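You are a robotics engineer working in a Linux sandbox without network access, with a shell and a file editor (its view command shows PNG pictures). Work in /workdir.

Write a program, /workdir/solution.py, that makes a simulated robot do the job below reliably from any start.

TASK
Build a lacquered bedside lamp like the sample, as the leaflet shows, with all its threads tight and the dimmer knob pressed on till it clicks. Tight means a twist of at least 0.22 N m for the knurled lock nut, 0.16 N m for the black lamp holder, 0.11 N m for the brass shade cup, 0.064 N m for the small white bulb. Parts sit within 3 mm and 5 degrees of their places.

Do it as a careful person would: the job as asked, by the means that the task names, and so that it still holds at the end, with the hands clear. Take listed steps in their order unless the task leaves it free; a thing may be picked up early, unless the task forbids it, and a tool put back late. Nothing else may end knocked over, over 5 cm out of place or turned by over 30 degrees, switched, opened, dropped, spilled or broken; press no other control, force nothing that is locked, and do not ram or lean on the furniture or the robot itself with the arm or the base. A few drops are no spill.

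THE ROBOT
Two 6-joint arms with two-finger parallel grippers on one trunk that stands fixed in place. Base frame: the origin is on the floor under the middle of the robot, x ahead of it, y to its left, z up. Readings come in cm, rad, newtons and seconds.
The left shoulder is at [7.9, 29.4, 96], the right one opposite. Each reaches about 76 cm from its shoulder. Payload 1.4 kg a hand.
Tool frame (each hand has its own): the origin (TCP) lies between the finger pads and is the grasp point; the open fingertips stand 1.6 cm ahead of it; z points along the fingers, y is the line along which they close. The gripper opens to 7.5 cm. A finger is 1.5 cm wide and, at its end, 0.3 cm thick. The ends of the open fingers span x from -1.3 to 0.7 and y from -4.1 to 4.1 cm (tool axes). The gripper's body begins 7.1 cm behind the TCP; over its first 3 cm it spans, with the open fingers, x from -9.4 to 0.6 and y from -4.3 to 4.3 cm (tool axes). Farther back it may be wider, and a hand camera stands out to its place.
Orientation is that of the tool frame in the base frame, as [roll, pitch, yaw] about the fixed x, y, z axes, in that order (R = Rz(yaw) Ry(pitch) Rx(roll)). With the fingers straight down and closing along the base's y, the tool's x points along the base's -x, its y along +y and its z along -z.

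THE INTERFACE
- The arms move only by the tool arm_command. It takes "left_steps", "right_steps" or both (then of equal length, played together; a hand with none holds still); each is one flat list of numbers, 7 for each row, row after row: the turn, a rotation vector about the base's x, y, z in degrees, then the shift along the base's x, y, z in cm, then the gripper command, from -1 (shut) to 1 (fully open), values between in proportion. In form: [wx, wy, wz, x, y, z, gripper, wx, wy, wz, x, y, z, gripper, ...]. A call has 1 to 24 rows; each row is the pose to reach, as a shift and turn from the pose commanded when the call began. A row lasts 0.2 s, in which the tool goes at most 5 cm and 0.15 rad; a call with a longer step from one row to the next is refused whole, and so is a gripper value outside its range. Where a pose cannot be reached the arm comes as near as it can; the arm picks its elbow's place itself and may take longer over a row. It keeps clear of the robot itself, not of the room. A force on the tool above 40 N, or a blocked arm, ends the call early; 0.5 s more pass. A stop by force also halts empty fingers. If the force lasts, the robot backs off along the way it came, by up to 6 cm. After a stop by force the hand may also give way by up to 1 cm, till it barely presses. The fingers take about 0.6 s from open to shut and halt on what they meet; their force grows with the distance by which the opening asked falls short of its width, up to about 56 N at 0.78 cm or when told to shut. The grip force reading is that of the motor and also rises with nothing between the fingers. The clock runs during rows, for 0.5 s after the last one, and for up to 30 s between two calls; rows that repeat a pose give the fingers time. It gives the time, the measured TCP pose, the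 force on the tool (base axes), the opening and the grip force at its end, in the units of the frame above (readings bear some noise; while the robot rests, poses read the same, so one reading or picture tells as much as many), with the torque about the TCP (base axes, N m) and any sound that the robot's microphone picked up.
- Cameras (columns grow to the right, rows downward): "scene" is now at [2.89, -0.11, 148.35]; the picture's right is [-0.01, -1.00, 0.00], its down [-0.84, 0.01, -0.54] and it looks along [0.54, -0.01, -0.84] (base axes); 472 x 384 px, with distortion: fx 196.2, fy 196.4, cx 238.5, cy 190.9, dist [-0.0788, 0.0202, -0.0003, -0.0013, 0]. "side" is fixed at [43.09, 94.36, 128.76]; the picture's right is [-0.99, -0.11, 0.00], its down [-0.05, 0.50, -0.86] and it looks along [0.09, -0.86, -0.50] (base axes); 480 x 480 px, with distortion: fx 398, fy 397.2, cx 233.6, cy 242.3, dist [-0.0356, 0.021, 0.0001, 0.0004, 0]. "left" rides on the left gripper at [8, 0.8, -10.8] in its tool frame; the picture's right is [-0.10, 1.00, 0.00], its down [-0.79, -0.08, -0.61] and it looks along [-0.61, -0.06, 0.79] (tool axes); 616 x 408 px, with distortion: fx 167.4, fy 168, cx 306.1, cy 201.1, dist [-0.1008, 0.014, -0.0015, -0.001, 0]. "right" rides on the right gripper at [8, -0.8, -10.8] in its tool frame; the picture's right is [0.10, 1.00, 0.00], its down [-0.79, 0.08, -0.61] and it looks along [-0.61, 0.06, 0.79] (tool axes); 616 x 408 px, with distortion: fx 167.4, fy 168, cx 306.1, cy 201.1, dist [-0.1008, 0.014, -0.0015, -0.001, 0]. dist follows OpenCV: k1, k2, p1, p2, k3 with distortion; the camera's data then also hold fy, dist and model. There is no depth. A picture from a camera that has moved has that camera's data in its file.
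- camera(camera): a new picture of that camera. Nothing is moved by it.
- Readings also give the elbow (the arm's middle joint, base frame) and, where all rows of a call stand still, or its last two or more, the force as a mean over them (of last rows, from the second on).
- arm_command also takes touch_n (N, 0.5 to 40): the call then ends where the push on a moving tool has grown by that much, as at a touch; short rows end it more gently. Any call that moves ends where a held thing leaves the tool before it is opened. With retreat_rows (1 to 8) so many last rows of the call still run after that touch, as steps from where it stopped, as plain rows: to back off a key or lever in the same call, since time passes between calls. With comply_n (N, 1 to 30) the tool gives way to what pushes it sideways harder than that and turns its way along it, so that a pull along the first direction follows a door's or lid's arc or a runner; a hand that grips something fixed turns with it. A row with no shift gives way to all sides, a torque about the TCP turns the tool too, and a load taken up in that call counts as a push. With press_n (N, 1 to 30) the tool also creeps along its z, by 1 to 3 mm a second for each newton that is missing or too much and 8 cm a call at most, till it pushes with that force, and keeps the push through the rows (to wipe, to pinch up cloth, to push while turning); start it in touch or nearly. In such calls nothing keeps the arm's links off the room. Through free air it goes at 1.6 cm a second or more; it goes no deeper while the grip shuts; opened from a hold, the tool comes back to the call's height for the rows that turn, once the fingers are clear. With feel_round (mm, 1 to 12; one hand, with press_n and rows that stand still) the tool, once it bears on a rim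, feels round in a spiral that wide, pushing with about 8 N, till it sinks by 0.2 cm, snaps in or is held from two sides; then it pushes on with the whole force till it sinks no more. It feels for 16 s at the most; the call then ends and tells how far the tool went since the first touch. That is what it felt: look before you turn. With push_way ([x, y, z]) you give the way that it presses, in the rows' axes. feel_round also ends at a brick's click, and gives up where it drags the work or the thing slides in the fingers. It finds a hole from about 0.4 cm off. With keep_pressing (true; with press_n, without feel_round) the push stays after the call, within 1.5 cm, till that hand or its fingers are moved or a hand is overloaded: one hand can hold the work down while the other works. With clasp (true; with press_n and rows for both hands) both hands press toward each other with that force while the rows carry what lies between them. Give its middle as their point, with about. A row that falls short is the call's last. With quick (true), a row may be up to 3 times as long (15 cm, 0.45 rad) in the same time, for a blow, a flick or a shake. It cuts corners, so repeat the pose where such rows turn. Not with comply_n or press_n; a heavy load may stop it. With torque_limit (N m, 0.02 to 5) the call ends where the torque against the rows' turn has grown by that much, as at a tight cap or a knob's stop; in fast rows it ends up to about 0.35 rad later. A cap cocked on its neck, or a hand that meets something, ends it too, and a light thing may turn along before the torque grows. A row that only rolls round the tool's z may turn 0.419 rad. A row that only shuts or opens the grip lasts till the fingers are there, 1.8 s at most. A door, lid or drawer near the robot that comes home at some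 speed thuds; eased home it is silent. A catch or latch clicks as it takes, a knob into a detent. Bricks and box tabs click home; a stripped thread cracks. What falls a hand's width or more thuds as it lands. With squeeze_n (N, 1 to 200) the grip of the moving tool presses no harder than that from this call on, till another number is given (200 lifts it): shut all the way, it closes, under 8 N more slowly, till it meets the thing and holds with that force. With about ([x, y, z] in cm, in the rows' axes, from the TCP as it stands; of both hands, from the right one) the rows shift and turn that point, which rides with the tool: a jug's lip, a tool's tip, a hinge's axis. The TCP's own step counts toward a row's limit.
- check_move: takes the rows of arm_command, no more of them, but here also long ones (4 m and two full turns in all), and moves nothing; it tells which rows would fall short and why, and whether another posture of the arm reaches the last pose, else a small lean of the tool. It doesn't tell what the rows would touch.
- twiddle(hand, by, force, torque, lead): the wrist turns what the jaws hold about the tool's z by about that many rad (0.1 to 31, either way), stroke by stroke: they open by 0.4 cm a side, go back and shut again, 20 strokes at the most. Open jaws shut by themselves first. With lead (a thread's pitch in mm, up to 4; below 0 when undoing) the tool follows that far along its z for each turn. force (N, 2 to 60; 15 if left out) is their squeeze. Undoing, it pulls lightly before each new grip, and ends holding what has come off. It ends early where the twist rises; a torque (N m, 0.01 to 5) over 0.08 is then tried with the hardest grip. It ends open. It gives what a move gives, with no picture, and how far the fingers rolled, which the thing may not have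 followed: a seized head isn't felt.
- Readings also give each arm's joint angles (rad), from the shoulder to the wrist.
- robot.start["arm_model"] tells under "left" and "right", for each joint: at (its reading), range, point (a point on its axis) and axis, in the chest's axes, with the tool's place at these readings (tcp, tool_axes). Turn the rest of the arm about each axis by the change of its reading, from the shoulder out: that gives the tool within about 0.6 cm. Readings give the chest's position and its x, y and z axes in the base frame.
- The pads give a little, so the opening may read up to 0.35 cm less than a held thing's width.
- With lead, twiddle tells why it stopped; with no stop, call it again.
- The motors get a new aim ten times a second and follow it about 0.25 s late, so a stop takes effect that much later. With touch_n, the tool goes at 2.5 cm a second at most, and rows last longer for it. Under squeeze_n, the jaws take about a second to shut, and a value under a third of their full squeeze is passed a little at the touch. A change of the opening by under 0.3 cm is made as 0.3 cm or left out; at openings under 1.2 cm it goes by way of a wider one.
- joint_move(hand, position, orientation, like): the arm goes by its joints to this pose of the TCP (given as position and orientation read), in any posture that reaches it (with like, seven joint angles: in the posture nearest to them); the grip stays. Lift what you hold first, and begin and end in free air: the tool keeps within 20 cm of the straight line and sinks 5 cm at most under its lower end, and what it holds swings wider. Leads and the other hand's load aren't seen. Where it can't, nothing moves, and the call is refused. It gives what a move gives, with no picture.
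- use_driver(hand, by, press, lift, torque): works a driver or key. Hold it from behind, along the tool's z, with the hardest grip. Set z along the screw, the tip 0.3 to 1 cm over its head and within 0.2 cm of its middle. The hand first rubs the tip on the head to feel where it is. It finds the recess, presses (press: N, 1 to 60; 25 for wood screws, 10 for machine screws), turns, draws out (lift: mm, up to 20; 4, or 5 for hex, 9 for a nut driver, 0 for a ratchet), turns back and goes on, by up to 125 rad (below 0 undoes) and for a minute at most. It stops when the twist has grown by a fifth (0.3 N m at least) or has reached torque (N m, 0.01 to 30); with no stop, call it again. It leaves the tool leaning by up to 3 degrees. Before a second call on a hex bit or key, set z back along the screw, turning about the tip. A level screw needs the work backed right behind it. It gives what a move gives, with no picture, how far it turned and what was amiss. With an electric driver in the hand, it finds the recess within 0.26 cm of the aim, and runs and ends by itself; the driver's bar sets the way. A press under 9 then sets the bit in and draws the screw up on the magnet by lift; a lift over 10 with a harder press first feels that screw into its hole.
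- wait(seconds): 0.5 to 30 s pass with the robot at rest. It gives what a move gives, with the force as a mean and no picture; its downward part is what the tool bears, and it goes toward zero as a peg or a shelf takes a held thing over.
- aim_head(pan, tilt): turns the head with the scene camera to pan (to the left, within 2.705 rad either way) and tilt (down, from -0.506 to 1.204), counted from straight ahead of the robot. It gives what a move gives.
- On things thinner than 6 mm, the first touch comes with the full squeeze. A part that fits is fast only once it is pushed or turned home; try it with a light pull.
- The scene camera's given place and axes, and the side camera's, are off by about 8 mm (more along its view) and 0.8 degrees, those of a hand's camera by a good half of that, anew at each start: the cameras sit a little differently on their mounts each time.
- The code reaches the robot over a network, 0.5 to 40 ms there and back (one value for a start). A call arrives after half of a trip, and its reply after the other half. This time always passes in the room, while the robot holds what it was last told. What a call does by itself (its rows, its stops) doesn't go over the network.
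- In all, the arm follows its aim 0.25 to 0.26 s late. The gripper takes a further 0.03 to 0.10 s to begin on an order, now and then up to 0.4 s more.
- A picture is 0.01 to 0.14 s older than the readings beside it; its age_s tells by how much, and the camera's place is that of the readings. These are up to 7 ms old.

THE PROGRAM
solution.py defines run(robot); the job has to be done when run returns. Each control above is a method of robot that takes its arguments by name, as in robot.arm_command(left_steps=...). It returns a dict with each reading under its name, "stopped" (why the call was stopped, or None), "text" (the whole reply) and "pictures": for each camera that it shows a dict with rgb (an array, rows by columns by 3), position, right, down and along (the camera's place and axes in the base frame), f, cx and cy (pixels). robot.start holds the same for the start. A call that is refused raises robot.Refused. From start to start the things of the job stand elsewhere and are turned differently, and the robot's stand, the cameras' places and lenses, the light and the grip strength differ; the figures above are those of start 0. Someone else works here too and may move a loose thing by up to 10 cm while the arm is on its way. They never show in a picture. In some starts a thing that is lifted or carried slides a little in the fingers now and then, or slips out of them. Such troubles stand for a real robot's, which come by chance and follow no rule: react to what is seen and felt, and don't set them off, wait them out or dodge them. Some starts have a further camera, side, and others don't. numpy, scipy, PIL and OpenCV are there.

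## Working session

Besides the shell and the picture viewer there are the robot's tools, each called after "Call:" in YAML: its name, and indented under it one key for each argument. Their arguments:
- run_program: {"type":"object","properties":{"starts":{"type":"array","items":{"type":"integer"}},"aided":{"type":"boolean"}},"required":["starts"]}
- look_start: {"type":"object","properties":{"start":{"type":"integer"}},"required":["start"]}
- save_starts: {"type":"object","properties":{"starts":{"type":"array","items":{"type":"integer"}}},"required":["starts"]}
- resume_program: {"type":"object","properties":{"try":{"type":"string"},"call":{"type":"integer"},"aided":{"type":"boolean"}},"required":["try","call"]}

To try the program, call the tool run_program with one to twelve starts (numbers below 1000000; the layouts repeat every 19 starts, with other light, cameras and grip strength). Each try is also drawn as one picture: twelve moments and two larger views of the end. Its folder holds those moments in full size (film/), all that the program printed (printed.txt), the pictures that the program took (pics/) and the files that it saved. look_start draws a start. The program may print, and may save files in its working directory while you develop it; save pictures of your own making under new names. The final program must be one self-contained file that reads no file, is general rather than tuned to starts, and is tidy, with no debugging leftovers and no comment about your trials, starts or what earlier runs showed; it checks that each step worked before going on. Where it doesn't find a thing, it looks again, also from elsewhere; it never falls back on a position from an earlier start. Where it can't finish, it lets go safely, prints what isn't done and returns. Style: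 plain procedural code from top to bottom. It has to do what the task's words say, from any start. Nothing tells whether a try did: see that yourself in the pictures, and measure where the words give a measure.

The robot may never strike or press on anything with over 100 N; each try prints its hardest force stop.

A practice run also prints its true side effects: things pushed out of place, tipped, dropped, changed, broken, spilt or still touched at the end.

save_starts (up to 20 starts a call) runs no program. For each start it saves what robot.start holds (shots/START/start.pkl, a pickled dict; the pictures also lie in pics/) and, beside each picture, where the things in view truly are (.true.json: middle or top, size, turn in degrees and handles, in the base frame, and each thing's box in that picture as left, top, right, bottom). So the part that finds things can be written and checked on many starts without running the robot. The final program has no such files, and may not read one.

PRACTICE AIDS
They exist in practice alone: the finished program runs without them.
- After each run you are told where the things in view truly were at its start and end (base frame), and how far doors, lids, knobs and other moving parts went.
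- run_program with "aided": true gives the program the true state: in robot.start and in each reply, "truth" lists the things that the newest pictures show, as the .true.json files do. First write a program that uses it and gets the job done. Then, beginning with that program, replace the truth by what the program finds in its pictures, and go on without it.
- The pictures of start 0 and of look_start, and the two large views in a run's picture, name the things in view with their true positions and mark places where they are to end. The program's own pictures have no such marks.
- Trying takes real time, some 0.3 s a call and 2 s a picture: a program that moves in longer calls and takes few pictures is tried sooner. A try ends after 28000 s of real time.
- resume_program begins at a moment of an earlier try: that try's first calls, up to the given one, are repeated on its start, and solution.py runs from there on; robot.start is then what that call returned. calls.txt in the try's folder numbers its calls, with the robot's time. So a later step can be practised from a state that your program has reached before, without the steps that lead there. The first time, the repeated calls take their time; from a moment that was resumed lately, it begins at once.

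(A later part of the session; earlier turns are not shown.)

```bash
cd /workdir && cat src/10_motion.py src/20_belief.py src/40_moves.py
```

```text
import contextlib

import cv2
import numpy as np
from scipy.optimize import linear_sum_assignment
from scipy.spatial.transform import Rotation

# ---------------------------------------------------------------- geometry

UP = np.array([0.0, 0.0, 1.0])


def turn(vector):
    return cv2.Rodrigues(np.asarray(vector, float))[0]


def turn_of(matrix):
    return Rotation.from_matrix(matrix).as_rotvec()


def frame(position=(0, 0, 0), rotation=np.eye(3)):
    result = np.eye(4)
    result[:3, :3], result[:3, 3] = rotation, position
    return result


def turn_about(point, vector):
    rotation = turn(vector)
    return frame(point - rotation @ point, rotation)


def apply(pose, points):
    return np.asarray(points) @ pose[:3, :3].T + pose[:3, 3]


def hand_pose(position, tilt, heading):
    """Tool frame with level jaws whose fingers lean from straight down toward the heading."""
    rotation = Rotation.from_euler("ZY", [heading, -tilt], degrees=True).as_matrix()
    return frame(position, rotation @ np.diag([-1.0, 1.0, -1.0]))


# ---------------------------------------------------------------- arm model

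HANDS = ("left", "right")
JOINTS = [0, 1, 3, 4, 5, 6]
FRICTION = np.array([0.006, 0.017, 0.016, 0.020, 0.012, 0.012])
GEAR_PLAY = 0.002
ARM = {}
STATE = {}
BELIEF = {}


def chain(hand, q, stand=np.eye(4)):
    """Tool frame, joint axes and points on them for the joint angles q."""
    arm = ARM[hand]
    pose = stand @ arm["chest"]
    axes, points = np.zeros((6, 3)), np.zeros((6, 3))
    for k in range(6):
        axes[k], points[k] = pose[:3, :3] @ arm["axis"][k], apply(pose, arm["point"][k])
        pose = pose @ turn_about(arm["point"][k], arm["axis"][k] * (q[k] - arm["at"][k]))
    return pose @ arm["tool"], axes, points


def solve(hand, goal, q, stand=np.eye(4), offset=0.0, margin=0.0):
    """Joint angles near q that put the tool at the goal frame, or None."""
    low, high = ARM[hand]["range"].T
    for _ in range(25):
        tool, axes, points = chain(hand, q + offset, stand)
        error = np.r_[goal[:3, 3] - tool[:3, 3], 20 * turn_of(goal[:3, :3] @ tool[:3, :3].T)]
        if np.linalg.norm(error) < 0.002:
            return q
        jacobian = np.c_[np.cross(axes, tool[:3, 3] - points), 20 * axes].T
        step = np.linalg.solve(jacobian.T @ jacobian + 0.2 * np.eye(6), jacobian.T @ error)
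        q = np.clip(q + step / max(1, np.abs(step).max() / 0.5), low + margin, high - margin)
    return None


def read(reply):
    """Takes over the readings of a reply."""
    STATE["reply"] = reply
    for hand, arm in ARM.items():
        rotation = Rotation.from_euler("xyz", reply[hand + "_orientation"]).as_matrix()
        coarse = np.array(reply[hand + "_joint angles"])[JOINTS]
        fine = solve(hand, frame(reply[hand + "_position"], rotation), coarse)
        motor = coarse if fine is None else fine
        arm["way"] = np.clip(arm["way"] + (motor - arm["motor"]) / GEAR_PLAY, -1, 1)
        arm["motor"], arm["width"] = motor, reply[hand + "_width"]


def set_up_arms(robot):
    STATE["robot"] = robot
    start = robot.start
    for hand in HANDS:
        model = start["arm_model"][hand]
        at, axis = np.array(model["at"])[JOINTS], np.array(model["axis"])[JOINTS]
        ARM[hand] = dict(
            at=at, axis=axis / np.linalg.norm(axis, axis=1, keepdims=True),
            point=np.array(model["point"])[JOINTS], range=np.array(model["range"])[JOINTS],
            chest=frame(start["chest position"], np.array(start["chest axes"]).T),
            tool=frame(model["tcp"], Rotation.from_matrix(np.array(model["tool_axes"]).T).as_matrix()),
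            motor=at, command=at, way=np.zeros(6), grip=1.0, wobble=None, friction=np.array([FRICTION, FRICTION]))
    read(start)


# ---------------------------------------------------------------- what is known of the robot and the things

def value(name):
    return BELIEF["mean"][BELIEF["names"] == name]


def drop_unknown(name):
    keep = BELIEF["names"] != name
    BELIEF.update(names=BELIEF["names"][keep], mean=BELIEF["mean"][keep], cov=BELIEF["cov"][np.ix_(keep, keep)])


def add_unknown(name, sigma, mean=0.0):
    """Adds six numbers that the pictures are to tell, or starts them afresh."""
    drop_unknown(name)
    cov = np.pad(BELIEF["cov"], (0, 6))
    cov[-6:, -6:] = np.diag((np.asarray(sigma, float) + 1e-4) ** 2)
    BELIEF.update(names=np.r_[BELIEF["names"], [name] * 6], mean=np.r_[BELIEF["mean"], np.zeros(6) + mean], cov=cov)


def loosen(name, sigma):
    """Allows for a change of about sigma in an unknown since it was last seen."""
    chosen = BELIEF["names"] == name
    BELIEF["cov"][chosen, chosen] += np.square(sigma)


def reset_belief():
    STATE.update(postures=0, calibrated=False, busy=None, clutter=[])
    BELIEF.update(names=np.array([], str), mean=np.zeros(0), cov=np.zeros((0, 0)))
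    add_unknown("scene mount", [0.8, 0.8, 1.2, 0.015, 0.015, 0.015])
    for hand in HANDS:
        add_unknown(hand + " offset", [0.02, 0.02, 0.02, 0.04, 0.04, 0.04])
        add_unknown(hand + " play", [0.001] * 6, [-0.002, -0.0005, 0, -0.001, -0.0015, -0.001])
        add_unknown(hand + " sag", [0, 0.001, 0.001, 0.004, 0.004, 0.004], [0, 0.001, 0.001, 0.004, 0.005, 0.005])
        add_unknown(hand + " stand", [0.8, 0.8, 1.0, 0.012, 0.012, 0.005])
        add_unknown(hand + " mount", [0.5, 0.5, 0.5, 0.01, 0.01, 0.01])


def nudged(pose, name):
    """The pose, shifted and turned about its own origin by the unknown of that name."""
    six = value(name)
    return frame(pose[:3, 3] + six[:3], turn(six[3:]) @ pose[:3, :3])


def twists(name, point, axes=np.eye(3)):
    """How space moves for a small change of each unknown, if the named one shifts and turns it at the point."""
    result = np.zeros((6, len(BELIEF["mean"])))
    result[:, BELIEF["names"] == name] = np.block([[axes, np.cross(point, axes.T).T], [0 * axes, axes]])
    return result


def stand_of(hand):
    shoulder = frame(apply(ARM[hand]["chest"], ARM[hand]["point"][0]))
    return nudged(shoulder, hand + " stand") @ np.linalg.inv(shoulder)


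def error_terms(hand, q, way):
    """The weights with which the unknowns of an arm add to its joint readings."""
    tool, axes, points = chain(hand, q)
    load = np.zeros(6)
    for mass, place, joints in ((1.4, points[1:3].mean(0), 2), (1.0, points[2:4].mean(0), 3),
                                (0.9, points[4], 4), (0.8, apply(tool, [0, 0, -9]), 6)):
        load[:joints] -= 0.098 * mass * (np.cross(place - points, UP) * axes).sum(1)[:joints]
    return {hand + " offset": np.ones(6), hand + " play": way, hand + " sag": load}


def joint_error(terms):
    return sum(value(name) * weight for name, weight in terms.items())


def posture(hand):
    """All that tells where an arm is now. Each new posture has a small error of its own, its wobble."""
    arm = ARM[hand]
    if arm["wobble"] is None or np.abs(arm["motor"] - arm["wobble at"]).max() > 0.1:
        STATE["postures"] += 1
        arm["wobble"], arm["wobble at"] = f"wobble {STATE['postures']}", arm["motor"]
        add_unknown(arm["wobble"], [0.001, 0.0007, 0.0007, 0.0012, 0.0015, 0.0012])
    terms = {**error_terms(hand, arm["motor"], arm["way"]), arm["wobble"]: np.ones(6)}
    return dict(motor=arm["motor"], width=arm["width"], terms=terms)


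def forget_wobbles():
    for name in set(BELIEF["names"]) - {arm["wobble"] for arm in ARM.values()}:
        if name.startswith("wobble"):
            drop_unknown(name)


def true_tool(hand, state):
    """The true tool frame in that posture, and how the unknowns move it."""
    tool, axes, points = chain(hand, state["motor"] + joint_error(state["terms"]), stand_of(hand))
    motion = twists(hand + " stand", points[0])
    for name, weight in state["terms"].items():
        motion[:, BELIEF["names"] == name] = np.c_[np.cross(points, axes), axes].T * weight
    return tool, motion


def tool_now(hand):
    return true_tool(hand, posture(hand))[0]


def reach(hand, goal, seed, margin=0.04):
    """The motor angles near the seed that truly put the tool at the goal frame, or None."""
    for _ in range(2):
        if seed is not None:
            seed = solve(hand, goal, seed, stand_of(hand), joint_error(error_terms(hand, seed, 0)), margin)
    return seed


# ---------------------------------------------------------------- the parts

TABLE = 74.0
# Colour and outline of each kind of thing: convex pieces, each as (radius, height) pairs about the thing's axis.
KINDS = {
    "cone": ("red", [[(2.93, 0), (2.88, 0.7), (2.33, 1.24), (1.39, 1.79)]]),
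    "disc": ("yellow", [[(2.39, 0), (2.41, 0.8)]]),
    "spacer": ("yellow", [[(1.29, 0), (1.28, 0.72)]]),
    "vase": ("black", [[(1.64, 0), (2.76, 0.67), (2.76, 1.77), (1.36, 3.16)]]),
    "neck": ("green", [[(1.85, 0), (1.86, 0.72), (1.57, 1.07), (0.99, 1.37)]]),
    "nut": ("yellow", [[(1.5, 0), (1.5, 0.8)]]),
    "holder": ("black", [[(1.55, 0), (1.6, 1.15)], [(1.2, 1.15), (1.16, 3.3)]]),
    "cup": ("yellow", [[(2.84, 0), (2.82, 1.32)]]),
    "bulb": ("white", [[(0.7, 1.5), (1.2, 2.5), (1.33, 3.4), (1.3, 4.4), (1.0, 5.2), (0.5, 5.6)], [(0.65, 0), (0.65, 1.5)]]),
    "shade": ("yellow", [[(2.51, 0), (2.56, 7.7)]]),
    "knob": ("yellow", [[(1.03, 0), (0.98, 1.05)]]),
    "pin": ("grey", [[(0.3, 0), (0.3, 0.65)]]),
    "crown": ("black", [[(2.2, 0), (2.77, 0.3), (2.85, 1.42), (2.35, 1.71), (1.42, 2.08)]]),
    "base": ("red", [[(6.68, 0), (6.76, 1.67), (6.09, 2.28), (4.5, 2.51)], [(0.5, 2.6), (0.5, 19.5)]]),
    "sample": ("red", [[(6.68, 0), (6.76, 1.67), (6.09, 2.28), (4.5, 2.51)], [(2.9, 2.6), (2.9, 31.0)]]),
}
KINDS.update({colour + " bead": (colour, [[(1.29, 0), (1.82, 0.21), (2.06, 0.82), (2.04, 1.17), (1.81, 1.45), (1.01, 1.77)]])
              for colour in ("red", "green", "blue")})
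STACK = ["cone", "disc", "green bead", "spacer", "vase", "spacer", "red bead", "disc", "blue bead", "neck"]
ALL_KINDS = STACK + ["nut", "holder", "cup", "bulb", "shade", "knob", "crown", "base", "sample"]
THINGS = []
CIRCLE = np.array([[np.cos(a), np.sin(a), 0] for a in np.linspace(0, 2 * np.pi, 48, endpoint=False)])
# One finger with the jaws shut, and the gripper's body, wrist and camera, as corners in the tool frame.
FINGER = np.array([[0.7, 0, 1.6], [0.7, 0.3, 1.6], [-0.5, 0, 1.6], [-0.5, 0.3, 1.6],
                   [0.7, 0, -5], [0.7, 2.4, -5], [-5.5, 0, -4], [-5.5, 2.4, -4]])


def clouds(kind):
    return [np.vstack([CIRCLE * radius + UP * height for radius, height in piece]) for piece in KINDS[kind][1]]


def fingers(width):
    return [(FINGER + [0, width / 2, 0]) * [1, side, 1] for side in (1, -1)]


def lying_bulb(middle, heading):
    """The frame of the bulb as it lies on the table with the middle of its glass there and its cap toward the heading."""
    return frame([*middle[:2], TABLE + 1.3], turn(heading * UP) @ turn([0, -np.pi / 2, 0])) @ frame([0, 0, -3.6])


def put(thing, pose, sigma, on="table"):
    """Starts the estimate of a thing's pose afresh: on the table, on the lamp's base or in a hand, in the frame of that."""
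    thing.update(anchor=pose, on=on)
    add_unknown(thing["name"], sigma)


def lose(thing):
    thing.update(anchor=None, on="table")
    drop_unknown(thing["name"])


def pose_of(thing):
    return nudged(thing["anchor"], thing["name"])


def first(kind):
    return next(thing for thing in THINGS if thing["kind"] == kind)


def placed_things():
    return [thing for thing in THINGS if thing["anchor"] is not None]


def radius_of(kind):
    return max(radius for piece in KINDS[kind][1] for radius, _ in piece)


def height_of(kind):
    return max(height for piece in KINDS[kind][1] for _, height in piece)


def points_of(thing, pose):
    return apply(pose, np.vstack(clouds(thing["kind"])))


def room_pose(thing, tools=None):
    """A thing's frame in the room, now or with the tools as given, and how the unknowns move it."""
    if thing["on"] in HANDS:
        carrier, motion = tools[thing["on"]] if tools else true_tool(thing["on"], posture(thing["on"]))
    else:
        carrier, motion = room_pose(first("base")) if thing["on"] == "base" else (np.eye(4), 0)
    pose = carrier @ pose_of(thing)
    return pose, motion + twists(thing["name"], pose[:3, 3], carrier[:3, :3])


# ---------------------------------------------------------------- moving the arms

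class Trouble(Exception):
    """A step has not gone as it should."""


def send(hand, commands, **options):
    """Plays a list of motor commands."""
    arm = ARM[hand]
    rows, last = [], arm["command"]
    for q in commands:
        before, after = chain(hand, last)[0], chain(hand, q)[0]
        count = int(max(np.linalg.norm(after[:3, 3] - before[:3, 3]) / 4.6,
                        np.linalg.norm(turn_of(after[:3, :3] @ before[:3, :3].T)) / 0.14)) + 1
        rows += list(np.linspace(last, q, count + 1)[1:])
        last = q
    for batch in np.array_split(rows, (len(rows) + 23) // 24):
        origin, steps = chain(hand, arm["command"])[0], []
        for q in batch:
            pose = chain(hand, q)[0]
            steps += [*np.degrees(turn_of(pose[:3, :3] @ origin[:3, :3].T)), *(pose[:3, 3] - origin[:3, 3]), arm["grip"]]
        reply = STATE["robot"].arm_command(**{hand + "_steps": [float(value) for value in steps]}, **options)
        read(reply)
        arm["command"] = batch[-1]
        if reply["stopped"] or "out of reach" in reply["text"]:
            for each in HANDS if reply["stopped"] else [hand]:
                hold_still(each)
            raise Trouble(reply["stopped"] or f"the {hand} arm fell short of its place")


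def hold_still(hand):
    """After a call that ended early: sees to it that the commanded pose is the one that the arm is in."""
    arm, reply = ARM[hand], STATE["reply"]
    arm["command"], arm["adrift"] = arm["motor"], True
    with contextlib.suppress(STATE["robot"].Refused):
        read(STATE["robot"].joint_move(hand=hand, position=list(reply[hand + "_position"]),
                                       orientation=list(reply[hand + "_orientation"]), like=list(reply[hand + "_joint angles"])))
        arm["adrift"] = False


def lead(hand, step):
    """By how much the commands have to lead the joints for them to move that way against their friction."""
    forward, backward = ARM[hand]["friction"]
    return np.where(step > 0, forward, -backward)


def follow(hand, path, rest=1, **options):
    """Sets the jaws as they are wanted, then takes the arm along a list of motor angles."""
    arm = ARM[hand]
    last, commands = arm["motor"], [arm["command"]]
    for q in path:
        moving = np.abs(q - last) > 0.0008
        commands.append(np.where(moving, q + lead(hand, q - last), commands[-1]))
        last = np.where(moving, q, last)
    send(hand, commands + commands[-1:] * rest, **options)


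def eased(count):
    return (1 - np.cos(np.arange(1, count + 1) * np.pi / count)) / 2


def row_count(before, after, pace):
    distance, angle = np.linalg.norm(after[:3, 3] - before[:3, 3]), np.linalg.norm(turn_of(after[:3, :3] @ before[:3, :3].T))
    return int(max(distance / 2.8, angle / 0.08) / pace) + 3


def sweep(hand, a, b):
    """A smooth path from one posture to another."""
    count = max(row_count(chain(hand, a)[0], chain(hand, b)[0], 1.0), int(np.abs(b - a).max() / 0.08) + 3)
    return a + eased(count)[:, None] * (b - a)


def trace(hand, poses, **options):
    """Takes the tool through a list of frames."""
    path = [ARM[hand]["motor"]]
    for pose in poses:
        path.append(reach(hand, pose, path[-1], 0.025))
        if path[-1] is None:
            raise Trouble(f"the {hand} arm cannot reach along its way")
    follow(hand, path[1:], **options)


def glide(hand, goal, pace=0.5):
    """Takes the tool to a frame along a straight line."""
    start = tool_now(hand)
    shift, twist = goal[:3, 3] - start[:3, 3], turn_of(goal[:3, :3] @ start[:3, :3].T)
    trace(hand, [frame(start[:3, 3] + share * shift, turn(share * twist) @ start[:3, :3])
                 for share in eased(row_count(start, goal, pace))])


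def relax(hand):
    """Commands the posture that the arm is in, so that friction holds it and it does not creep."""
    send(hand, [ARM[hand]["motor"]])


def settle(hand, point, goal, across, upright, tries=14):
    """Brings a point that rides with the tool near enough to the goal, with as few joints as will do.

    Joints jump when they break loose, so for a small step a joint backs off and comes again. Friction holds the others."""
    arm, scale = ARM[hand], 1 / np.array([across, across, upright])
    for _ in range(tries):
        place = apply(tool_now(hand), point)
        error = (goal - place) * scale
        log("    settle", goal - place, (arm["command"] - arm["motor"]) * 1000, level=2)  #D
        if max(np.hypot(*error[:2]), abs(error[2])) < 1:
            return True
        _, axes, points = chain(hand, arm["motor"])
        levers = np.cross(axes, place - points) * scale
        for joints in ([3], [4], [3, 4], [1], [1, 3], [1, 4], [1, 3, 4]):
            step = np.zeros(6)
            step[joints] = np.linalg.lstsq(levers[joints].T, error, rcond=None)[0]
            if np.linalg.norm(error - step @ levers) < 0.7:
                break
        moving, small = step != 0, (step != 0) & (np.abs(step) < 0.5 * FRICTION)
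        way, target = np.where(small, 1, np.sign(step)), arm["motor"] + step
        command = target + moving * lead(hand, way)
        back = np.where(small, target + 1.9 * lead(hand, -way), arm["motor"])
        send(hand, [back, back] * int(small.any()) + [(back + 3 * command) / 4, command, command])
        lag = np.clip(way * (command - arm["motor"]), 0.5 * FRICTION, 1.8 * FRICTION)
        for k in joints:
            arm["friction"][int(way[k] < 0), k] += 0.3 * (lag[k] - arm["friction"][int(way[k] < 0), k])
    return False


def sink(hand, depth):
    """Lowers the tool by the shoulder alone, which bears only lightly on whatever is in the way."""
    arm = ARM[hand]
    tool, axes, points = chain(hand, arm["motor"])
    step = -depth / np.cross(axes[1], tool[:3, 3] - points[1])[2] * np.eye(6)[1]
    command = arm["motor"] + lead(hand, step) * np.eye(6)[1]
    send(hand, [command + share * step for share in (0, 0.4, 0.8, 1, 1)])


def wiggle(hand, size):
    """Circles the wrist's commands, so that a thing that bears lightly on a rim slides about on it."""
    arm = ARM[hand]
    middle = arm["command"] + [0, 0, 0, 0.012, 0, 0]
    circle = [middle + size * min(1, 0.4 + angle / 8) * np.array([0, 0, 0, 0.045 * np.sin(angle), 0.033 * np.cos(angle), 0])
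              for angle in np.arange(0, 13, np.pi / 3)]
    send(hand, circle + [arm["command"]])


def grip_for(width):
    return float(np.clip(width / 3.75 - 1, -1, 1))


def set_jaws(hand, width, **options):
    """Opens or shuts the fingers to a width."""
    arm = ARM[hand]
    if np.abs(arm["command"] - arm["motor"]).max() > 0.005:
        relax(hand)
    arm["grip"] = grip_for(width)
    send(hand, [arm["command"]] * 2, **options)


# ---------------------------------------------------------------- keeping clear

def spread(corners, count):
    """Points along all lines between the corners."""
    a, b = np.triu_indices(len(corners), 1)
    return np.vstack([corners, *np.linspace(corners[a], corners[b], count + 2)[1:-1]])


def hand_points(hand, width):
    """Points all over a hand and what it holds, in the tool frame."""
    pieces = [spread(piece, 4) for piece in fingers(width)] + [spread(piece, 2) for piece in BODY]
    for thing in placed_things():
        if thing["on"] == hand:
            pieces += [apply(pose_of(thing), cloud[::4]) for cloud in clouds(thing["kind"])]
    return np.vstack(pieces)


def obstacles(leave_out=()):
    """Everything that stands on the table, as upright cylinders: x, y, radius, and the heights of top and bottom."""
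    result = list(STATE.get("clutter", []))
    for thing in placed_things():
        if thing["on"] not in HANDS and thing["name"] not in leave_out:
            for cloud in clouds(thing["kind"]):
                points = apply(room_pose(thing)[0], cloud)
                middle = points[:, :2].mean(0)
                result.append([*middle, np.linalg.norm(points[:, :2] - middle, axis=1).max(), points[:, 2].max(), TABLE])
    return np.array(result).reshape(-1, 5)


def arm_cylinders(hand):
    """Upright cylinders that hold an arm."""
    tool, _, joints = chain(hand, ARM[hand]["motor"] + value(hand + " offset"), stand_of(hand))
    places = np.vstack([apply(tool, [[0, 0, 0], [-2, 0, -4], [-4.5, 0, -8], [8.9, 0, -12]]), joints[4:], np.linspace(joints[1], joints[3], 8),
                        np.linspace(joints[2], joints[3], 5)])
    radii = np.r_[4, 5, 5.5, 2.5, np.full(len(places) - 4, 5.0)]
    return np.c_[places[:, :2], radii, places[:, 2] + radii, places[:, 2] - radii]


def other(hand):
    return HANDS[hand == "left"]


def clearance(hand, q, points, cylinders, floor=TABLE):
    """How far an arm in this posture keeps from the cylinders and the table."""
    tool, _, joints = chain(hand, q + value(hand + " offset"), stand_of(hand))
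    spine = np.vstack([np.linspace(joints[k], joints[k + 1], count) for k, count in ((2, 8), (3, 3), (4, 3))])
    places = np.vstack([apply(tool, points), spine])
    thickness = np.r_[np.zeros(len(points)), np.full(len(spine), 4.5)]
    beside = np.hypot(places[:, :1] - cylinders[:, 0], places[:, 1:2] - cylinders[:, 1]) - cylinders[:, 2]
    beyond = np.maximum(places[:, 2:] - cylinders[:, 3], cylinders[:, 4] - places[:, 2:])
    gaps = np.minimum(np.maximum(beside, beyond).min(1, initial=99), places[:, 2] - floor)
    offsets = places[:len(points)] - joints[0]
    return min((gaps - thickness).min(), np.maximum(np.hypot(*offsets.T[:2]) - 15, offsets[:, 2] - 3).min())


def find_way(hand, goal, room):
    """Postures from the present one to the goal with a clear way between them, or None."""
    arm, cylinders = ARM[hand], np.vstack([obstacles(), arm_cylinders(other(hand))])
    start, points = arm["motor"], hand_points(hand, max(arm["width"], 3.75 * (arm["grip"] + 1)))
    ends = [(chain(hand, q)[0][:3, 3], clearance(hand, q, points, cylinders) - 0.3) for q in (start, goal)]

    def is_clear(a, b):
        for q in np.linspace(a, b, int(np.abs(b - a).max() / 0.035) + 3)[1:-1]:
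            place = chain(hand, q)[0][:3, 3]
            if clearance(hand, q, points, cylinders) < min(room, *(gap + 0.2 * np.linalg.norm(place - end) for end, gap in ends)):
                return False
        return True

    if is_clear(start, goal):
        return [start, goal]
    chance, (low, high) = np.random.default_rng(0), arm["range"].T
    scatter = chance.uniform(0.1, 0.7, (600, 1)) * chance.normal(size=(600, 6)) * [0.5, 1, 1, 0.7, 0.3, 0.1]
    vias = np.clip(start + chance.uniform(size=(600, 1)) * (goal - start) + scatter, low + [0.1, 0.1, 0.5, 0.1, 0.5, 0.1], high - 0.1)
    for via in sorted(vias, key=lambda q: np.linalg.norm(q - start) + np.linalg.norm(q - goal)):
        if chain(hand, via)[0][0, 3] > 20 and clearance(hand, via, points, cylinders) > room and is_clear(via, goal) and is_clear(start, via):
            log("    via", chain(hand, via)[0][:3, 3], level=2)  #D
            return [start, via, goal]
    return None


def arms_gap(hand, goal):
    return clearance(hand, goal, hand_points(hand, 7.5), arm_cylinders(other(hand)), 0)


def travel(hand, goal, room=3.0):
    """Takes an arm to a posture along a clear way; for the working arm the other one makes room."""
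    if goal is None:
        raise Trouble(f"the {hand} arm cannot reach its place")
    way = find_way(hand, goal, room) if arms_gap(hand, goal) > 1 else None
    if way is None and hand == STATE["busy"]:
        park(other(hand))
    way = way or find_way(hand, goal, room) or find_way(hand, goal, 1.0)
    if way is None:
        raise Trouble(f"the {hand} arm finds no clear way")
    follow(hand, [q for a, b in zip(way, way[1:]) for q in sweep(hand, a, b)])
    if ARM[hand].get("adrift"):
        hold_still(hand)


def shoulder_bearing(hand, point):
    """The heading from an arm's shoulder to a point, in degrees."""
    offset = point[:2] - apply(ARM[hand]["chest"], ARM[hand]["point"][0])[:2]
    return np.degrees(np.arctan2(offset[1], offset[0]))


def within_reach(hand, goal):
    return np.linalg.norm(apply(goal, [-4, 0, -13]) - apply(ARM[hand]["chest"], ARM[hand]["point"][1])) < 62


def posture_for(hand, goal):
    """Motor angles for a tool frame with the elbow up, or None."""
    return reach(hand, goal, np.array([-np.radians(shoulder_bearing(hand, goal[:3, 3])), 0.9, 1.3, 0.5, 1.57, 0]))


def side_pose(hand, x, y, z, tilt, heading):
    """A tool frame as given for the left hand, mirrored for the right one."""
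    side = 1 if hand == "left" else -1
    return hand_pose([x, y * side, z], tilt, heading * side)


def parking_posture(hand):
    return posture_for(hand, side_pose(hand, 22, 42, 99, 10, -15))


def is_parked(hand):
    return np.abs(parking_posture(hand) - ARM[hand]["motor"]).max() < 0.15


def park(hand):
    if not is_parked(hand):
        travel(hand, parking_posture(hand))
```

```bash
cd /workdir && cat src/30_vision.py
```

```text
# ---------------------------------------------------------------- pictures

GRID = np.stack(np.meshgrid(np.arange(15, 85, 0.25), np.arange(-65, 70, 0.25), [TABLE], indexing="ij"), -1)[:, :, 0]
HUES = {"red": (335, 378), "yellow": (18, 70), "green": (95, 185), "blue": (195, 270)}


def camera_frame(data):
    return frame(data["position"], Rotation.from_matrix(np.array([data["right"], data["down"], data["along"]]).T).as_matrix())


def place_camera(picture):
    """Sets the picture's camera frame and tool frames from the present belief."""
    name = picture["camera"]
    picture["tools"] = {hand: true_tool(hand, picture[hand]) for hand in HANDS}
    carrier, motion = picture["tools"].get(name, (np.eye(4), 0))
    picture["pose"] = carrier @ nudged(picture["mount"], name + " mount")
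    picture["motion"] = motion + twists(name + " mount", picture["pose"][:3, 3], carrier[:3, :3])


def project(picture, points):
    """Pixel places of points; far outside the picture for those beside or behind the camera."""
    local = (points - picture["pose"][:3, 3]) @ picture["pose"][:3, :3]
    ahead = local[..., 2] > 0.25 * np.linalg.norm(local, axis=-1)
    x, y = (np.where(ahead, local[..., k] / np.maximum(local[..., 2], 1e-6), 4.0) for k in (0, 1))
    k1, k2, p1, p2, k3 = picture["dist"]
    r2 = x * x + y * y
    gain = 1 + r2 * (k1 + r2 * (k2 + r2 * k3))
    return np.stack([picture["f"] * (x * gain + 2 * p1 * x * y + p2 * (r2 + 2 * x * x)) + picture["cx"],
                     picture["fy"] * (y * gain + 2 * p2 * x * y + p1 * (r2 + 2 * y * y)) + picture["cy"]], -1)


def sample(image, pixels):
    pixels = np.atleast_3d(pixels.T).T.astype(np.float32) if pixels.ndim == 2 else pixels.astype(np.float32)
    return cv2.remap(image, pixels[..., 0], pixels[..., 1], cv2.INTER_LINEAR)


def free_view(picture):
    """Mask of the pixels that the robot itself does not cover."""
    mask = np.zeros(picture["rgb"].shape[:2], np.uint8)
    mask[3:-3, 3:-3] = 1
    for hand in HANDS:
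        state, own = picture[hand], hand == picture["camera"]
        tool = picture["tools"][hand][0]
        pieces = [apply(tool, piece) for piece in fingers(state["width"]) + BODY[:2 if own else 3]]
        if not own:
            pieces += links(chain(hand, state["motor"])[2])
        for k, piece in enumerate(pieces):
            pixels = project(picture, piece)
            pixels = pixels[np.abs(pixels).max(1) < 1500]
            if len(pixels):
                hull = cv2.convexHull(pixels.round().astype(np.int32))
                cv2.fillConvexPoly(mask, hull, 0)
                cv2.polylines(mask, [hull], True, 0, 2 + own if k < 4 and STATE["calibrated"] else 17)
    return mask


def box(low, high):
    return np.array([[x, y, z] for x in (low[0], high[0]) for y in (low[1], high[1]) for z in (low[2], high[2])], float)


BODY = [box((-9.4, -4.6, -10.1), (0.8, 4.6, -5.0)), box((-7.6, -3.2, -19), (-1.2, 3.2, -10)), box((7.6, -2, -13.3), (10.2, 2, -10.7))]


def links(points):
    """The upper arm, the forearm and the wrist as convex pieces."""
    joint = box((-3.6,) * 3, (3.6,) * 3)
    return [np.vstack([points[k] + joint, points[k + 1] + joint]) for k in range(1, 5)]


def develop(data, camera):
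    """Makes a picture ready for use, with its colours as shares of the table's colour."""
    picture = dict(data, camera=camera, mount=camera_frame(data), **{hand: posture(hand) for hand in HANDS})
    if camera in HANDS:
        picture["mount"] = np.linalg.inv(chain(camera, ARM[camera]["motor"])[0]) @ picture["mount"]
    place_camera(picture)
    picture["free"] = free_view(picture)
    colours = picture["rgb"].astype(np.float32)
    pixels = project(picture, GRID[70:200:4, 90:450:4])
    seen = sample(colours, pixels)[sample(picture["free"], pixels) > 0]
    if len(seen) > 100:
        ARM.get(camera, STATE)["white"] = np.median(seen[seen.min(1) >= np.percentile(seen.min(1), 30)], axis=0) + 1
    picture["colours"] = colours / ARM.get(camera, STATE)["white"]
    return picture


def colour_masks(colours):
    """Which of the colours, given as shares of the table's, are those of the parts and of the bare table."""
    hue, strength, light = cv2.split(cv2.cvtColor(colours, cv2.COLOR_RGB2HSV))
    coloured = (strength > 0.3) & (strength * light > 0.07)
    masks = {name: coloured & ((hue - low) % 360 < high - low) for name, (low, high) in HUES.items()}
    masks["black"] = (light < 0.45) & (strength * light < 0.12)
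    masks["table"] = (light > 0.6) & (strength < 0.16)
    return masks


def top_view(pictures, height):
    """The table as seen from above at that height over it: the pictures' median, past the robot and the known things."""
    grid, layers = GRID + height * UP, []
    for picture in pictures:
        free = picture["free"].copy()
        for _, pixels, _ in known_outlines(picture):
            cv2.fillConvexPoly(free, pixels.round().astype(np.int32), 0)
        pixels, sight = project(picture, grid), picture["pose"][:3, 3] - grid
        valid = (sample(free, pixels) > 0) & (sight[..., 2] > 0.42 * np.linalg.norm(sight, axis=-1))
        colours = sample(picture["colours"], pixels)
        bare = cv2.erode((colour_masks(colours)["table"] & valid).astype(np.float32), np.ones((5, 5)))[..., None]
        colours *= (cv2.blur(bare, (41, 41))[..., None] + 0.001) / (cv2.blur(colours * bare, (41, 41)) + 0.001)
        layers.append(np.where(valid[..., None], colours, np.inf))
    layers = np.sort(layers, axis=0)
    count = np.isfinite(layers).sum(0, keepdims=True)
    median = sum(np.take_along_axis(layers, np.maximum(count - k, 0) // 2, 0)[0] for k in (0, 1)) / 2
    return np.where(count[0] > 0, median, 1).astype(np.float32), count[0, ..., 0] > 0


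def find_spots(pictures, height=0.9):
    """Patches of one colour that stand free on the table: their colour, middle and radius."""
    colours, valid = top_view(pictures, height)
    masks = colour_masks(colours)
    masks["white"] = masks["table"] & (cv2.GaussianBlur(colours.min(2), (0, 0), 1.0) > 1.06)
    masks["any"] = ~masks["table"]
    spots = []
    for colour in ("red", "yellow", "green", "blue", "black", "white", "any"):
        mask = cv2.morphologyEx(masks[colour].astype(np.uint8), cv2.MORPH_CLOSE, np.ones((3, 3)))
        for contour in cv2.findContours(mask, cv2.RETR_LIST, cv2.CHAIN_APPROX_SIMPLE)[0]:
            hull = cv2.convexHull(contour)
            moments = cv2.moments(hull)
            radius = 0.25 * np.sqrt(moments["m00"] / np.pi)
            if not 0.6 < radius < 9 or cv2.arcLength(hull, True) * 0.25 > 9.5 * radius or cv2.contourArea(contour, True) > 0:
                continue
            middle = np.array([moments["m10"], moments["m01"]]) / moments["m00"]
            rays = hull[:, 0] - middle
            ring = middle + rays * (1 + 4 / np.linalg.norm(rays, axis=1, keepdims=True))
            if sample(masks["table"].astype(np.uint8), ring).mean() > 0.5:
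                spots.append(dict(colour=colour, radius=radius, whole=sample(valid.astype(np.uint8), ring).mean() > 0.85,
                                  point=GRID[0, 0] + [0.25 * middle[1], 0.25 * middle[0], height]))
    return spots


# ---------------------------------------------------------------- fitting the belief to the pictures

def improve(prior, jacobian, residual):
    """One Gauss-Newton step of the belief, from a prior given as mean and inverse covariance."""
    mean, information = prior
    BELIEF["cov"] = np.linalg.inv(information + jacobian.T @ jacobian)
    BELIEF["mean"] = BELIEF["mean"] + BELIEF["cov"] @ (information @ (mean - BELIEF["mean"]) - jacobian.T @ residual)


def align(pictures):
    """Brings the hand cameras' pictures into rough agreement with the first picture by their patches of colour."""
    prior = BELIEF["mean"].copy(), np.linalg.inv(BELIEF["cov"])
    spots = [[spot for spot in find_spots([picture]) if spot["whole"] and spot["colour"] not in ("white", "any")]
             for picture in pictures]
    sights = [np.array([np.linalg.solve(picture["pose"], np.r_[spot["point"], 1])[:3] for spot in found]).reshape(-1, 3)
              for picture, found in zip(pictures, spots)]
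    for scale in (4, 3, 2, 1.5, 1, 0.7, 0.5, 0.5):
        seen = []
        for picture, sight in zip(pictures, sights):
            place_camera(picture)
            rays = sight @ picture["pose"][:3, :3].T
            rays /= rays[:, 2:]
            points = picture["pose"][:3, 3] + rays * (TABLE + 0.9 - picture["pose"][2, 3])
            shifts = picture["motion"][:3] - np.cross(points[:, None], picture["motion"][3:].T).transpose(0, 2, 1)
            seen.append((points[:, :2], (shifts - rays[..., None] * shifts[:, 2:])[:, :2]))
        rows, residuals = [], []
        for found, (points, shifts) in zip(spots[1:], seen[1:]):
            for spot, point, shift in zip(found, points, shifts):
                alike = np.array([other["colour"] == spot["colour"] and 0.6 < spot["radius"] / other["radius"] < 1.7
                                  for other in spots[0]])
                gaps = np.linalg.norm(point - seen[0][0], axis=1) + 100 * ~alike
                k = gaps.argmin()
                weight = 2 / (1 + (gaps[k] / scale) ** 2)
                rows.append(weight * (shift - seen[0][1][k]))
                residuals.append(weight * (point - seen[0][0][k]))
        improve(prior, np.vstack(rows), np.concatenate(residuals))
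    for picture in pictures:
        place_camera(picture)


def outline(picture, cloud):
    """Points along the outline of a convex piece, with their pixel places and outward normals; None if out of view."""
    pixels = project(picture, cloud)
    if np.abs(pixels).max() > 1500:
        return None
    corners = cv2.convexHull(pixels.astype(np.float32), returnPoints=False)[:, 0]
    corners = np.r_[corners, corners[0]]
    sides = np.diff(pixels[corners], axis=0)
    run = np.r_[0, np.cumsum(np.linalg.norm(sides, axis=1))]
    stops = (np.arange(36) + 0.5) / 36 * run[-1]
    side = np.searchsorted(run, stops) - 1
    share = ((stops - run[side]) / np.diff(run)[side])[:, None]
    points = cloud[corners[side]] * (1 - share) + cloud[corners[side + 1]] * share
    normals = sides[side][:, ::-1] * [1, -1] / np.diff(run)[side, None]
    return points, project(picture, points), normals


def find_edges(picture, pixels, normals, reach):
    """How far along each normal the nearest strong edge lies, and its contrast."""
    steps = np.arange(-reach - 1.5, reach + 1.51, 0.25)
    places = (pixels[:, None] + normals[:, None] * steps[:, None]).astype(np.float32)
    colours = cv2.remap(picture["colours"], places[..., 0], places[..., 1], cv2.INTER_CUBIC)
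    contrast, outside, steps = np.linalg.norm(colours[:, 6:] - colours[:, :-6], axis=2), colours[:, 6:], steps[3:-3]
    greyness = np.clip(1.6 - 2.5 * np.ptp(outside, axis=2) / (outside.max(2) + 0.05), 0.15, 1)
    best = (contrast * greyness * np.exp(-0.5 * (steps / reach) ** 2))[:, 3:-3].argmax(1) + 3
    row = np.arange(len(pixels))
    for _ in range(3):
        best = np.clip(best - 1 + contrast[row[:, None], best[:, None] + [-1, 0, 1]].argmax(1), 2, len(steps) - 3)
    before, peak, after = (contrast[row, best + k] for k in (-2, 0, 2))
    return steps[best] + np.clip(0.25 * (before - after) / np.minimum(before - 2 * peak + after, -1e-6), -0.5, 0.5), peak


def covered(pixels, lines, margin):
    """Which pixel places lie inside any of the outlines, or within the margin of one."""
    inside = np.zeros(len(pixels), bool)
    for _, places, normals in lines:
        inside |= (pixels @ normals.T - (places * normals).sum(1)).max(1) < margin
    return inside


def measure(picture, line, usable, reach):
    """Compares an outline with the picture: the gaps in pixels, their contrast, and how a twist of the thing moves them."""
    points, pixels, normals = (part[usable] for part in line)
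    gaps, contrast = find_edges(picture, pixels, normals, reach)
    slopes = ((project(picture, points[:, None] + 0.01 * np.eye(3)) - pixels[:, None]) * normals[:, None]).sum(2) / 0.01
    return -gaps, contrast, np.c_[slopes, np.cross(points, slopes)]


def outlines(picture, kind, pose):
    return [outline(picture, apply(pose, cloud)) for cloud in clouds(kind)]


def compare(picture, kind, lines, others, reach):
    """Measures what can be seen of a thing's outline past the robot and the other things."""
    results = []
    for line in lines if kind in ("holder", "bulb") else lines[:1]:
        if line is not None:
            usable = sample(picture["free"], line[1])[0] > 0
            usable &= ~covered(line[1], others, 2.0) & ~covered(line[1], [o for o in lines if o and o is not line], 1.0)
            if usable.sum() > 5:
                results.append(measure(picture, line, usable, reach))
    return [np.concatenate(part) for part in zip(*results)]


def trust(gaps, contrast, reach):
    return np.clip(contrast / 0.2 - 0.2, 0, 1) / (1 + (gaps / (0.3 * reach)) ** 2)


def adjust(pictures, reaches=(3, 2, 1.5), prior=None):
    """Fits the belief to the outlines of the things in the pictures."""
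    prior = prior or (BELIEF["mean"].copy(), np.linalg.inv(BELIEF["cov"]))
    things = placed_things()
    for reach in reaches:
        rows, residuals = [np.zeros((0, len(prior[0])))], [np.zeros(0)]
        for picture in pictures:
            place_camera(picture)
            poses = [room_pose(thing, picture["tools"]) for thing in things]
            lines = [outlines(picture, thing["kind"], pose) for thing, (pose, _) in zip(things, poses)]
            picture["match"] = {}
            for thing, (_, motion), own in zip(things, poses, lines):
                others = [line for group in lines if group is not own for line in group if line]
                result = compare(picture, thing["kind"], own, others, reach)
                if not result or (thing["kind"], thing["on"]) == ("bulb", "table"):
                    continue
                gaps, contrast, slopes = result
                weights = trust(gaps, contrast, reach)
                picture["match"][thing["name"]] = weights.mean(), len(gaps)
                picture.setdefault("gaps", {})[thing["name"]] = gaps, contrast  #D
                if weights.mean() > 0.3 * (reach < 2.5):
                    block = np.c_[slopes @ (motion - picture["motion"]), gaps]
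                    block -= 0.6 * weights @ block / (weights.sum() + 1)
                    block *= np.sqrt(weights)[:, None] / (0.3 if thing["kind"] == "base" else 0.7)
                    rows.append(block[:, :-1])
                    residuals.append(block[:, -1])
        improve(prior, np.vstack(rows), np.concatenate(residuals))
    for picture in pictures:
        place_camera(picture)


def colour_share(pictures, colour, points):
    """The share of these points that show the colour, wherever the pictures show them. Glare counts half."""
    shares = []
    for picture in pictures:
        pixels = project(picture, points)
        colours = sample(picture["colours"], pixels)
        masks = colour_masks(colours)
        share = np.maximum(masks.get(colour, masks["table"]), 0.5 * (colours.min(2) > 1))
        shares += list(share[sample(picture["free"], pixels) > 0])
    return np.mean(shares) if shares else 0.0


def try_kind(pictures, kind, point):
    """Fits a kind of thing to the pictures near a point; gives how well it fits, and its frame."""
    pose = frame([*point[:2], TABLE])
    for reach in (5, 3, 2, 1.5):
        results = [compare(picture, kind, outlines(picture, kind, pose), picture["known"], reach) for picture in pictures]
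        if not any(results):
            return 0.0, pose
        gaps, contrast, slopes = (np.concatenate(part) for part in zip(*filter(None, results)))
        weights, slopes = trust(gaps, contrast, reach), slopes[:, :2]
        if weights.mean() < 0.12:
            return 0.0, pose
        pose[:2, 3] -= np.linalg.solve(slopes.T @ (slopes * weights[:, None]) + np.eye(2), slopes.T @ (weights * gaps))
    cloud = clouds(kind)[0]
    inner = apply(pose, cloud.mean(0) + 0.75 * (cloud - cloud.mean(0))[::5])
    score = weights.sum() / (len(weights) + 15) * min(1, 0.2 + 1.5 * colour_share(pictures, KINDS[kind][0], inner))
    if kind in ("base", "sample"):
        shaded = colour_share(pictures, "yellow", apply(pose, np.linspace(21 * UP, 27 * UP, 10))) > 0.35
        score *= shaded == (kind == "sample")
    return score, pose


def find_bulb(pictures, near=None):
    """The frame of the lying bulb, or None. It is bluer than the table and its shadow, and its cap is darker than its glass."""
    colours, valid = top_view(pictures, 1.3)
    light = colours.mean(2).clip(0.5, 1.3)
    blue = ((colours[..., 2] - colours[..., :2].mean(2)) / light).clip(-0.02, 0.07)
    odd = (np.ptp(colours, axis=2) > 0.2).astype(np.float32) + 0.3 * ~valid
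    if near is not None:
        odd += np.linalg.norm(GRID[..., :2] - near[:2], axis=2) > 7
    offsets, best = np.moveaxis(np.mgrid[-20:21, -20:21] * 0.25, 0, -1), (0.0, None)
    for heading in np.radians(np.arange(0, 360, 4)):
        along, across = offsets @ [np.cos(heading), np.sin(heading)], offsets @ [-np.sin(heading), np.cos(heading)]
        size = np.hypot(along / 2.0, across / 1.25)
        glass, cap = np.clip(5 - 5 * size, 0, 1), np.clip(2.8 - 4 * np.maximum(abs(along - 2.85), abs(across)), 0, 1)
        ring = ((size > 1.15) & (size < 1.9) | (np.hypot(along - 2.85, across) < 1.8)) & (np.hypot(along - 2.7, across) > 1.1) & (size > 1.15)
        glass, cap, ring = (part / part.sum() for part in (glass, cap, ring))
        score = sum(np.tanh(cv2.filter2D(image, -1, kernel) / scale) for image, kernel, scale in (
            (blue, glass - ring, 0.06), (blue, cap - ring, 0.08), (light, glass - ring, 0.4), (light, glass - cap, 0.5)))
        score -= 2 * cv2.filter2D(odd, -1, glass + ring)
        cell = np.unravel_index(score.argmax(), score.shape)
        if score[cell] > best[0]:
            weights = np.exp(30 * (score - score[cell]))
            best = score[cell], lying_bulb((GRID * weights[..., None]).sum((0, 1)) / weights.sum(), heading)
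    STATE["bulb score"] = best[0]  #D
    return best[1] if best[0] > 0.9 else None


def find_pin(pictures):
    """The frame of the knob's pin on the lamp's base, or None. Unlike a glare spot it stands out at one place in all pictures."""
    best = 0.0, None
    for angle in np.radians(np.arange(135, 225, 1.0)):
        pose, scores = frame([4.6 * np.cos(angle), 4.6 * np.sin(angle), 2.5]), []
        for picture in pictures:
            line, = outlines(picture, "pin", room_pose(first("base"))[0] @ pose)
            if line is not None and sample(picture["free"], line[1]).all():
                middle = line[1].mean(0)
                inside, outside = (sample(picture["colours"], middle + size * (line[1] - middle))[0] for size in (0.55, 1.5))
                ground = np.median(outside, axis=0)
                scores.append(np.linalg.norm(inside - ground, axis=1).mean() - np.linalg.norm(outside - ground, axis=1).mean())
        score = np.sqrt(np.maximum(scores, 0)).sum() / (len(scores) + 1)
        best = max(best, (score, pose), key=lambda each: each[0])
    log("  pin", best[0], best[1] is not None and best[1][:3, 3])  #D
    return best[1] if best[0] > 0.15 else None


def known_outlines(picture):
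    return [line for thing in placed_things() for line in outlines(picture, thing["kind"], room_pose(thing, picture["tools"])[0]) if line]


def search(pictures, wanted):
    """Looks in the pictures for the wanted upright things, and places those that it finds."""
    kinds, fits, sites = sorted({thing["kind"] for thing in wanted}), [], []
    spots = [spot for spot in find_spots(pictures)
             if all(np.linalg.norm(spot["point"][:2] - other[:2]) > 1 for other in STATE["clutter"])]
    for picture in pictures:
        picture["known"] = known_outlines(picture)
    for kind in kinds:
        for spot in find_spots(pictures, 3.9) if kind == "shade" else spots:
            views = [p for p in pictures if p["pose"][2, 3] - TABLE > 0.35 * np.linalg.norm(p["pose"][:3, 3] - spot["point"])]
            glaring = spot["colour"] == "white" and kind in ("disc", "spacer", "nut", "cup")
            if (spot["colour"] in (KINDS[kind][0], "any") or glaring) and 0.5 < spot["radius"] / radius_of(kind) < 2:
                fits.append((*try_kind(views, kind, spot["point"]), kind))
    for score, pose, kind in sorted(fits, key=lambda fit: -fit[0]):
        gaps = [np.linalg.norm(site["place"] - pose[:3, 3]) for site in sites]
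        near = [(gap, site) for gap, site in zip(gaps, sites) if gap < site["radius"] + 0.7 * radius_of(kind)]
        if not near:
            sites.append({"place": pose[:3, 3], "radius": radius_of(kind), kind: (score, pose)})
        elif near[0][0] < 1.5:
            near[0][1].setdefault(kind, (score, pose))
    STATE["sites"] = sites if len(wanted) > 10 else STATE.get("sites")  #D
    scores = np.array([[site.get(thing["kind"], [0])[0] for site in sites] for thing in wanted]).reshape(len(wanted), -1)
    for row, column in zip(*linear_sum_assignment(scores, maximize=True)):
        if scores[row, column] > 0.25:
            put(wanted[row], sites[column][wanted[row]["kind"]][1], [0.5, 0.5, 0, 0, 0, 0])


def missing_things():
    return [thing for thing in THINGS if thing["anchor"] is None and thing["kind"] != "bulb"]


def fit_of(pictures, thing):
    """How well a thing's outline fitted the pictures when the belief was last adjusted to them."""
    matches = np.array([picture["match"].get(thing["name"], (0, 0)) for picture in pictures])
    return matches[:, 0] @ matches[:, 1] / (matches[:, 1].sum() + 5)


def shows_colour(pictures, thing):
    cloud = clouds(thing["kind"])[0]
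    inner = apply(room_pose(thing)[0], cloud.mean(0) + 0.75 * (cloud - cloud.mean(0))[::5])
    return colour_share(pictures, KINDS[thing["kind"]][0], inner)


def first_sight(pictures):
    """Finds all things, and with them the errors of the arms and cameras."""
    THINGS[:] = [dict(name=f"{kind} {k}", kind=kind, anchor=None, on="table") for k, kind in enumerate(ALL_KINDS)]
    start = dict(BELIEF)
    align(pictures)
    for _ in range(2):
        for thing in THINGS:
            lose(thing)
        for _ in range(2):
            if missing_things():
                search(pictures, missing_things())
        size = len(start["mean"])
        mean, cov = BELIEF["mean"].copy(), BELIEF["cov"].copy()
        mean[:size], cov[:size, :size] = start["mean"], start["cov"]
        adjust(pictures, (4, 3, 2, 1.5), (mean, np.linalg.inv(cov)))
    place_bulb(pictures)
    spots = [spot for spot in find_spots(pictures) if spot["colour"] != "white"]
    STATE["clutter"] = [[*spot["point"][:2], spot["radius"], TABLE + 2.3, TABLE] for spot in spots]
    STATE["calibrated"] = True


def place_bulb(pictures):
    bulb = first("bulb")
    if bulb["on"] == "table":
        lose(bulb)
        pose = find_bulb(pictures)
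        if pose is not None:
            put(bulb, pose, [0] * 6)


def second_sight(pictures):
    """Finds out which things on the table are no longer where they were, and where they are now."""
    loose = [thing for thing in placed_things() if thing["on"] == "table" and thing["kind"] != "bulb"]
    for thing in loose:
        loosen(thing["name"], [0.1, 0.1, 0, 0, 0, 0])
    adjust(pictures)
    for thing in loose:
        if fit_of(pictures, thing) < 0.3:
            log("  gone", thing["name"], fit_of(pictures, thing))  #D
            lose(thing)
    if missing_things():
        search(pictures, missing_things())
        adjust(pictures)
    place_bulb(pictures)
```

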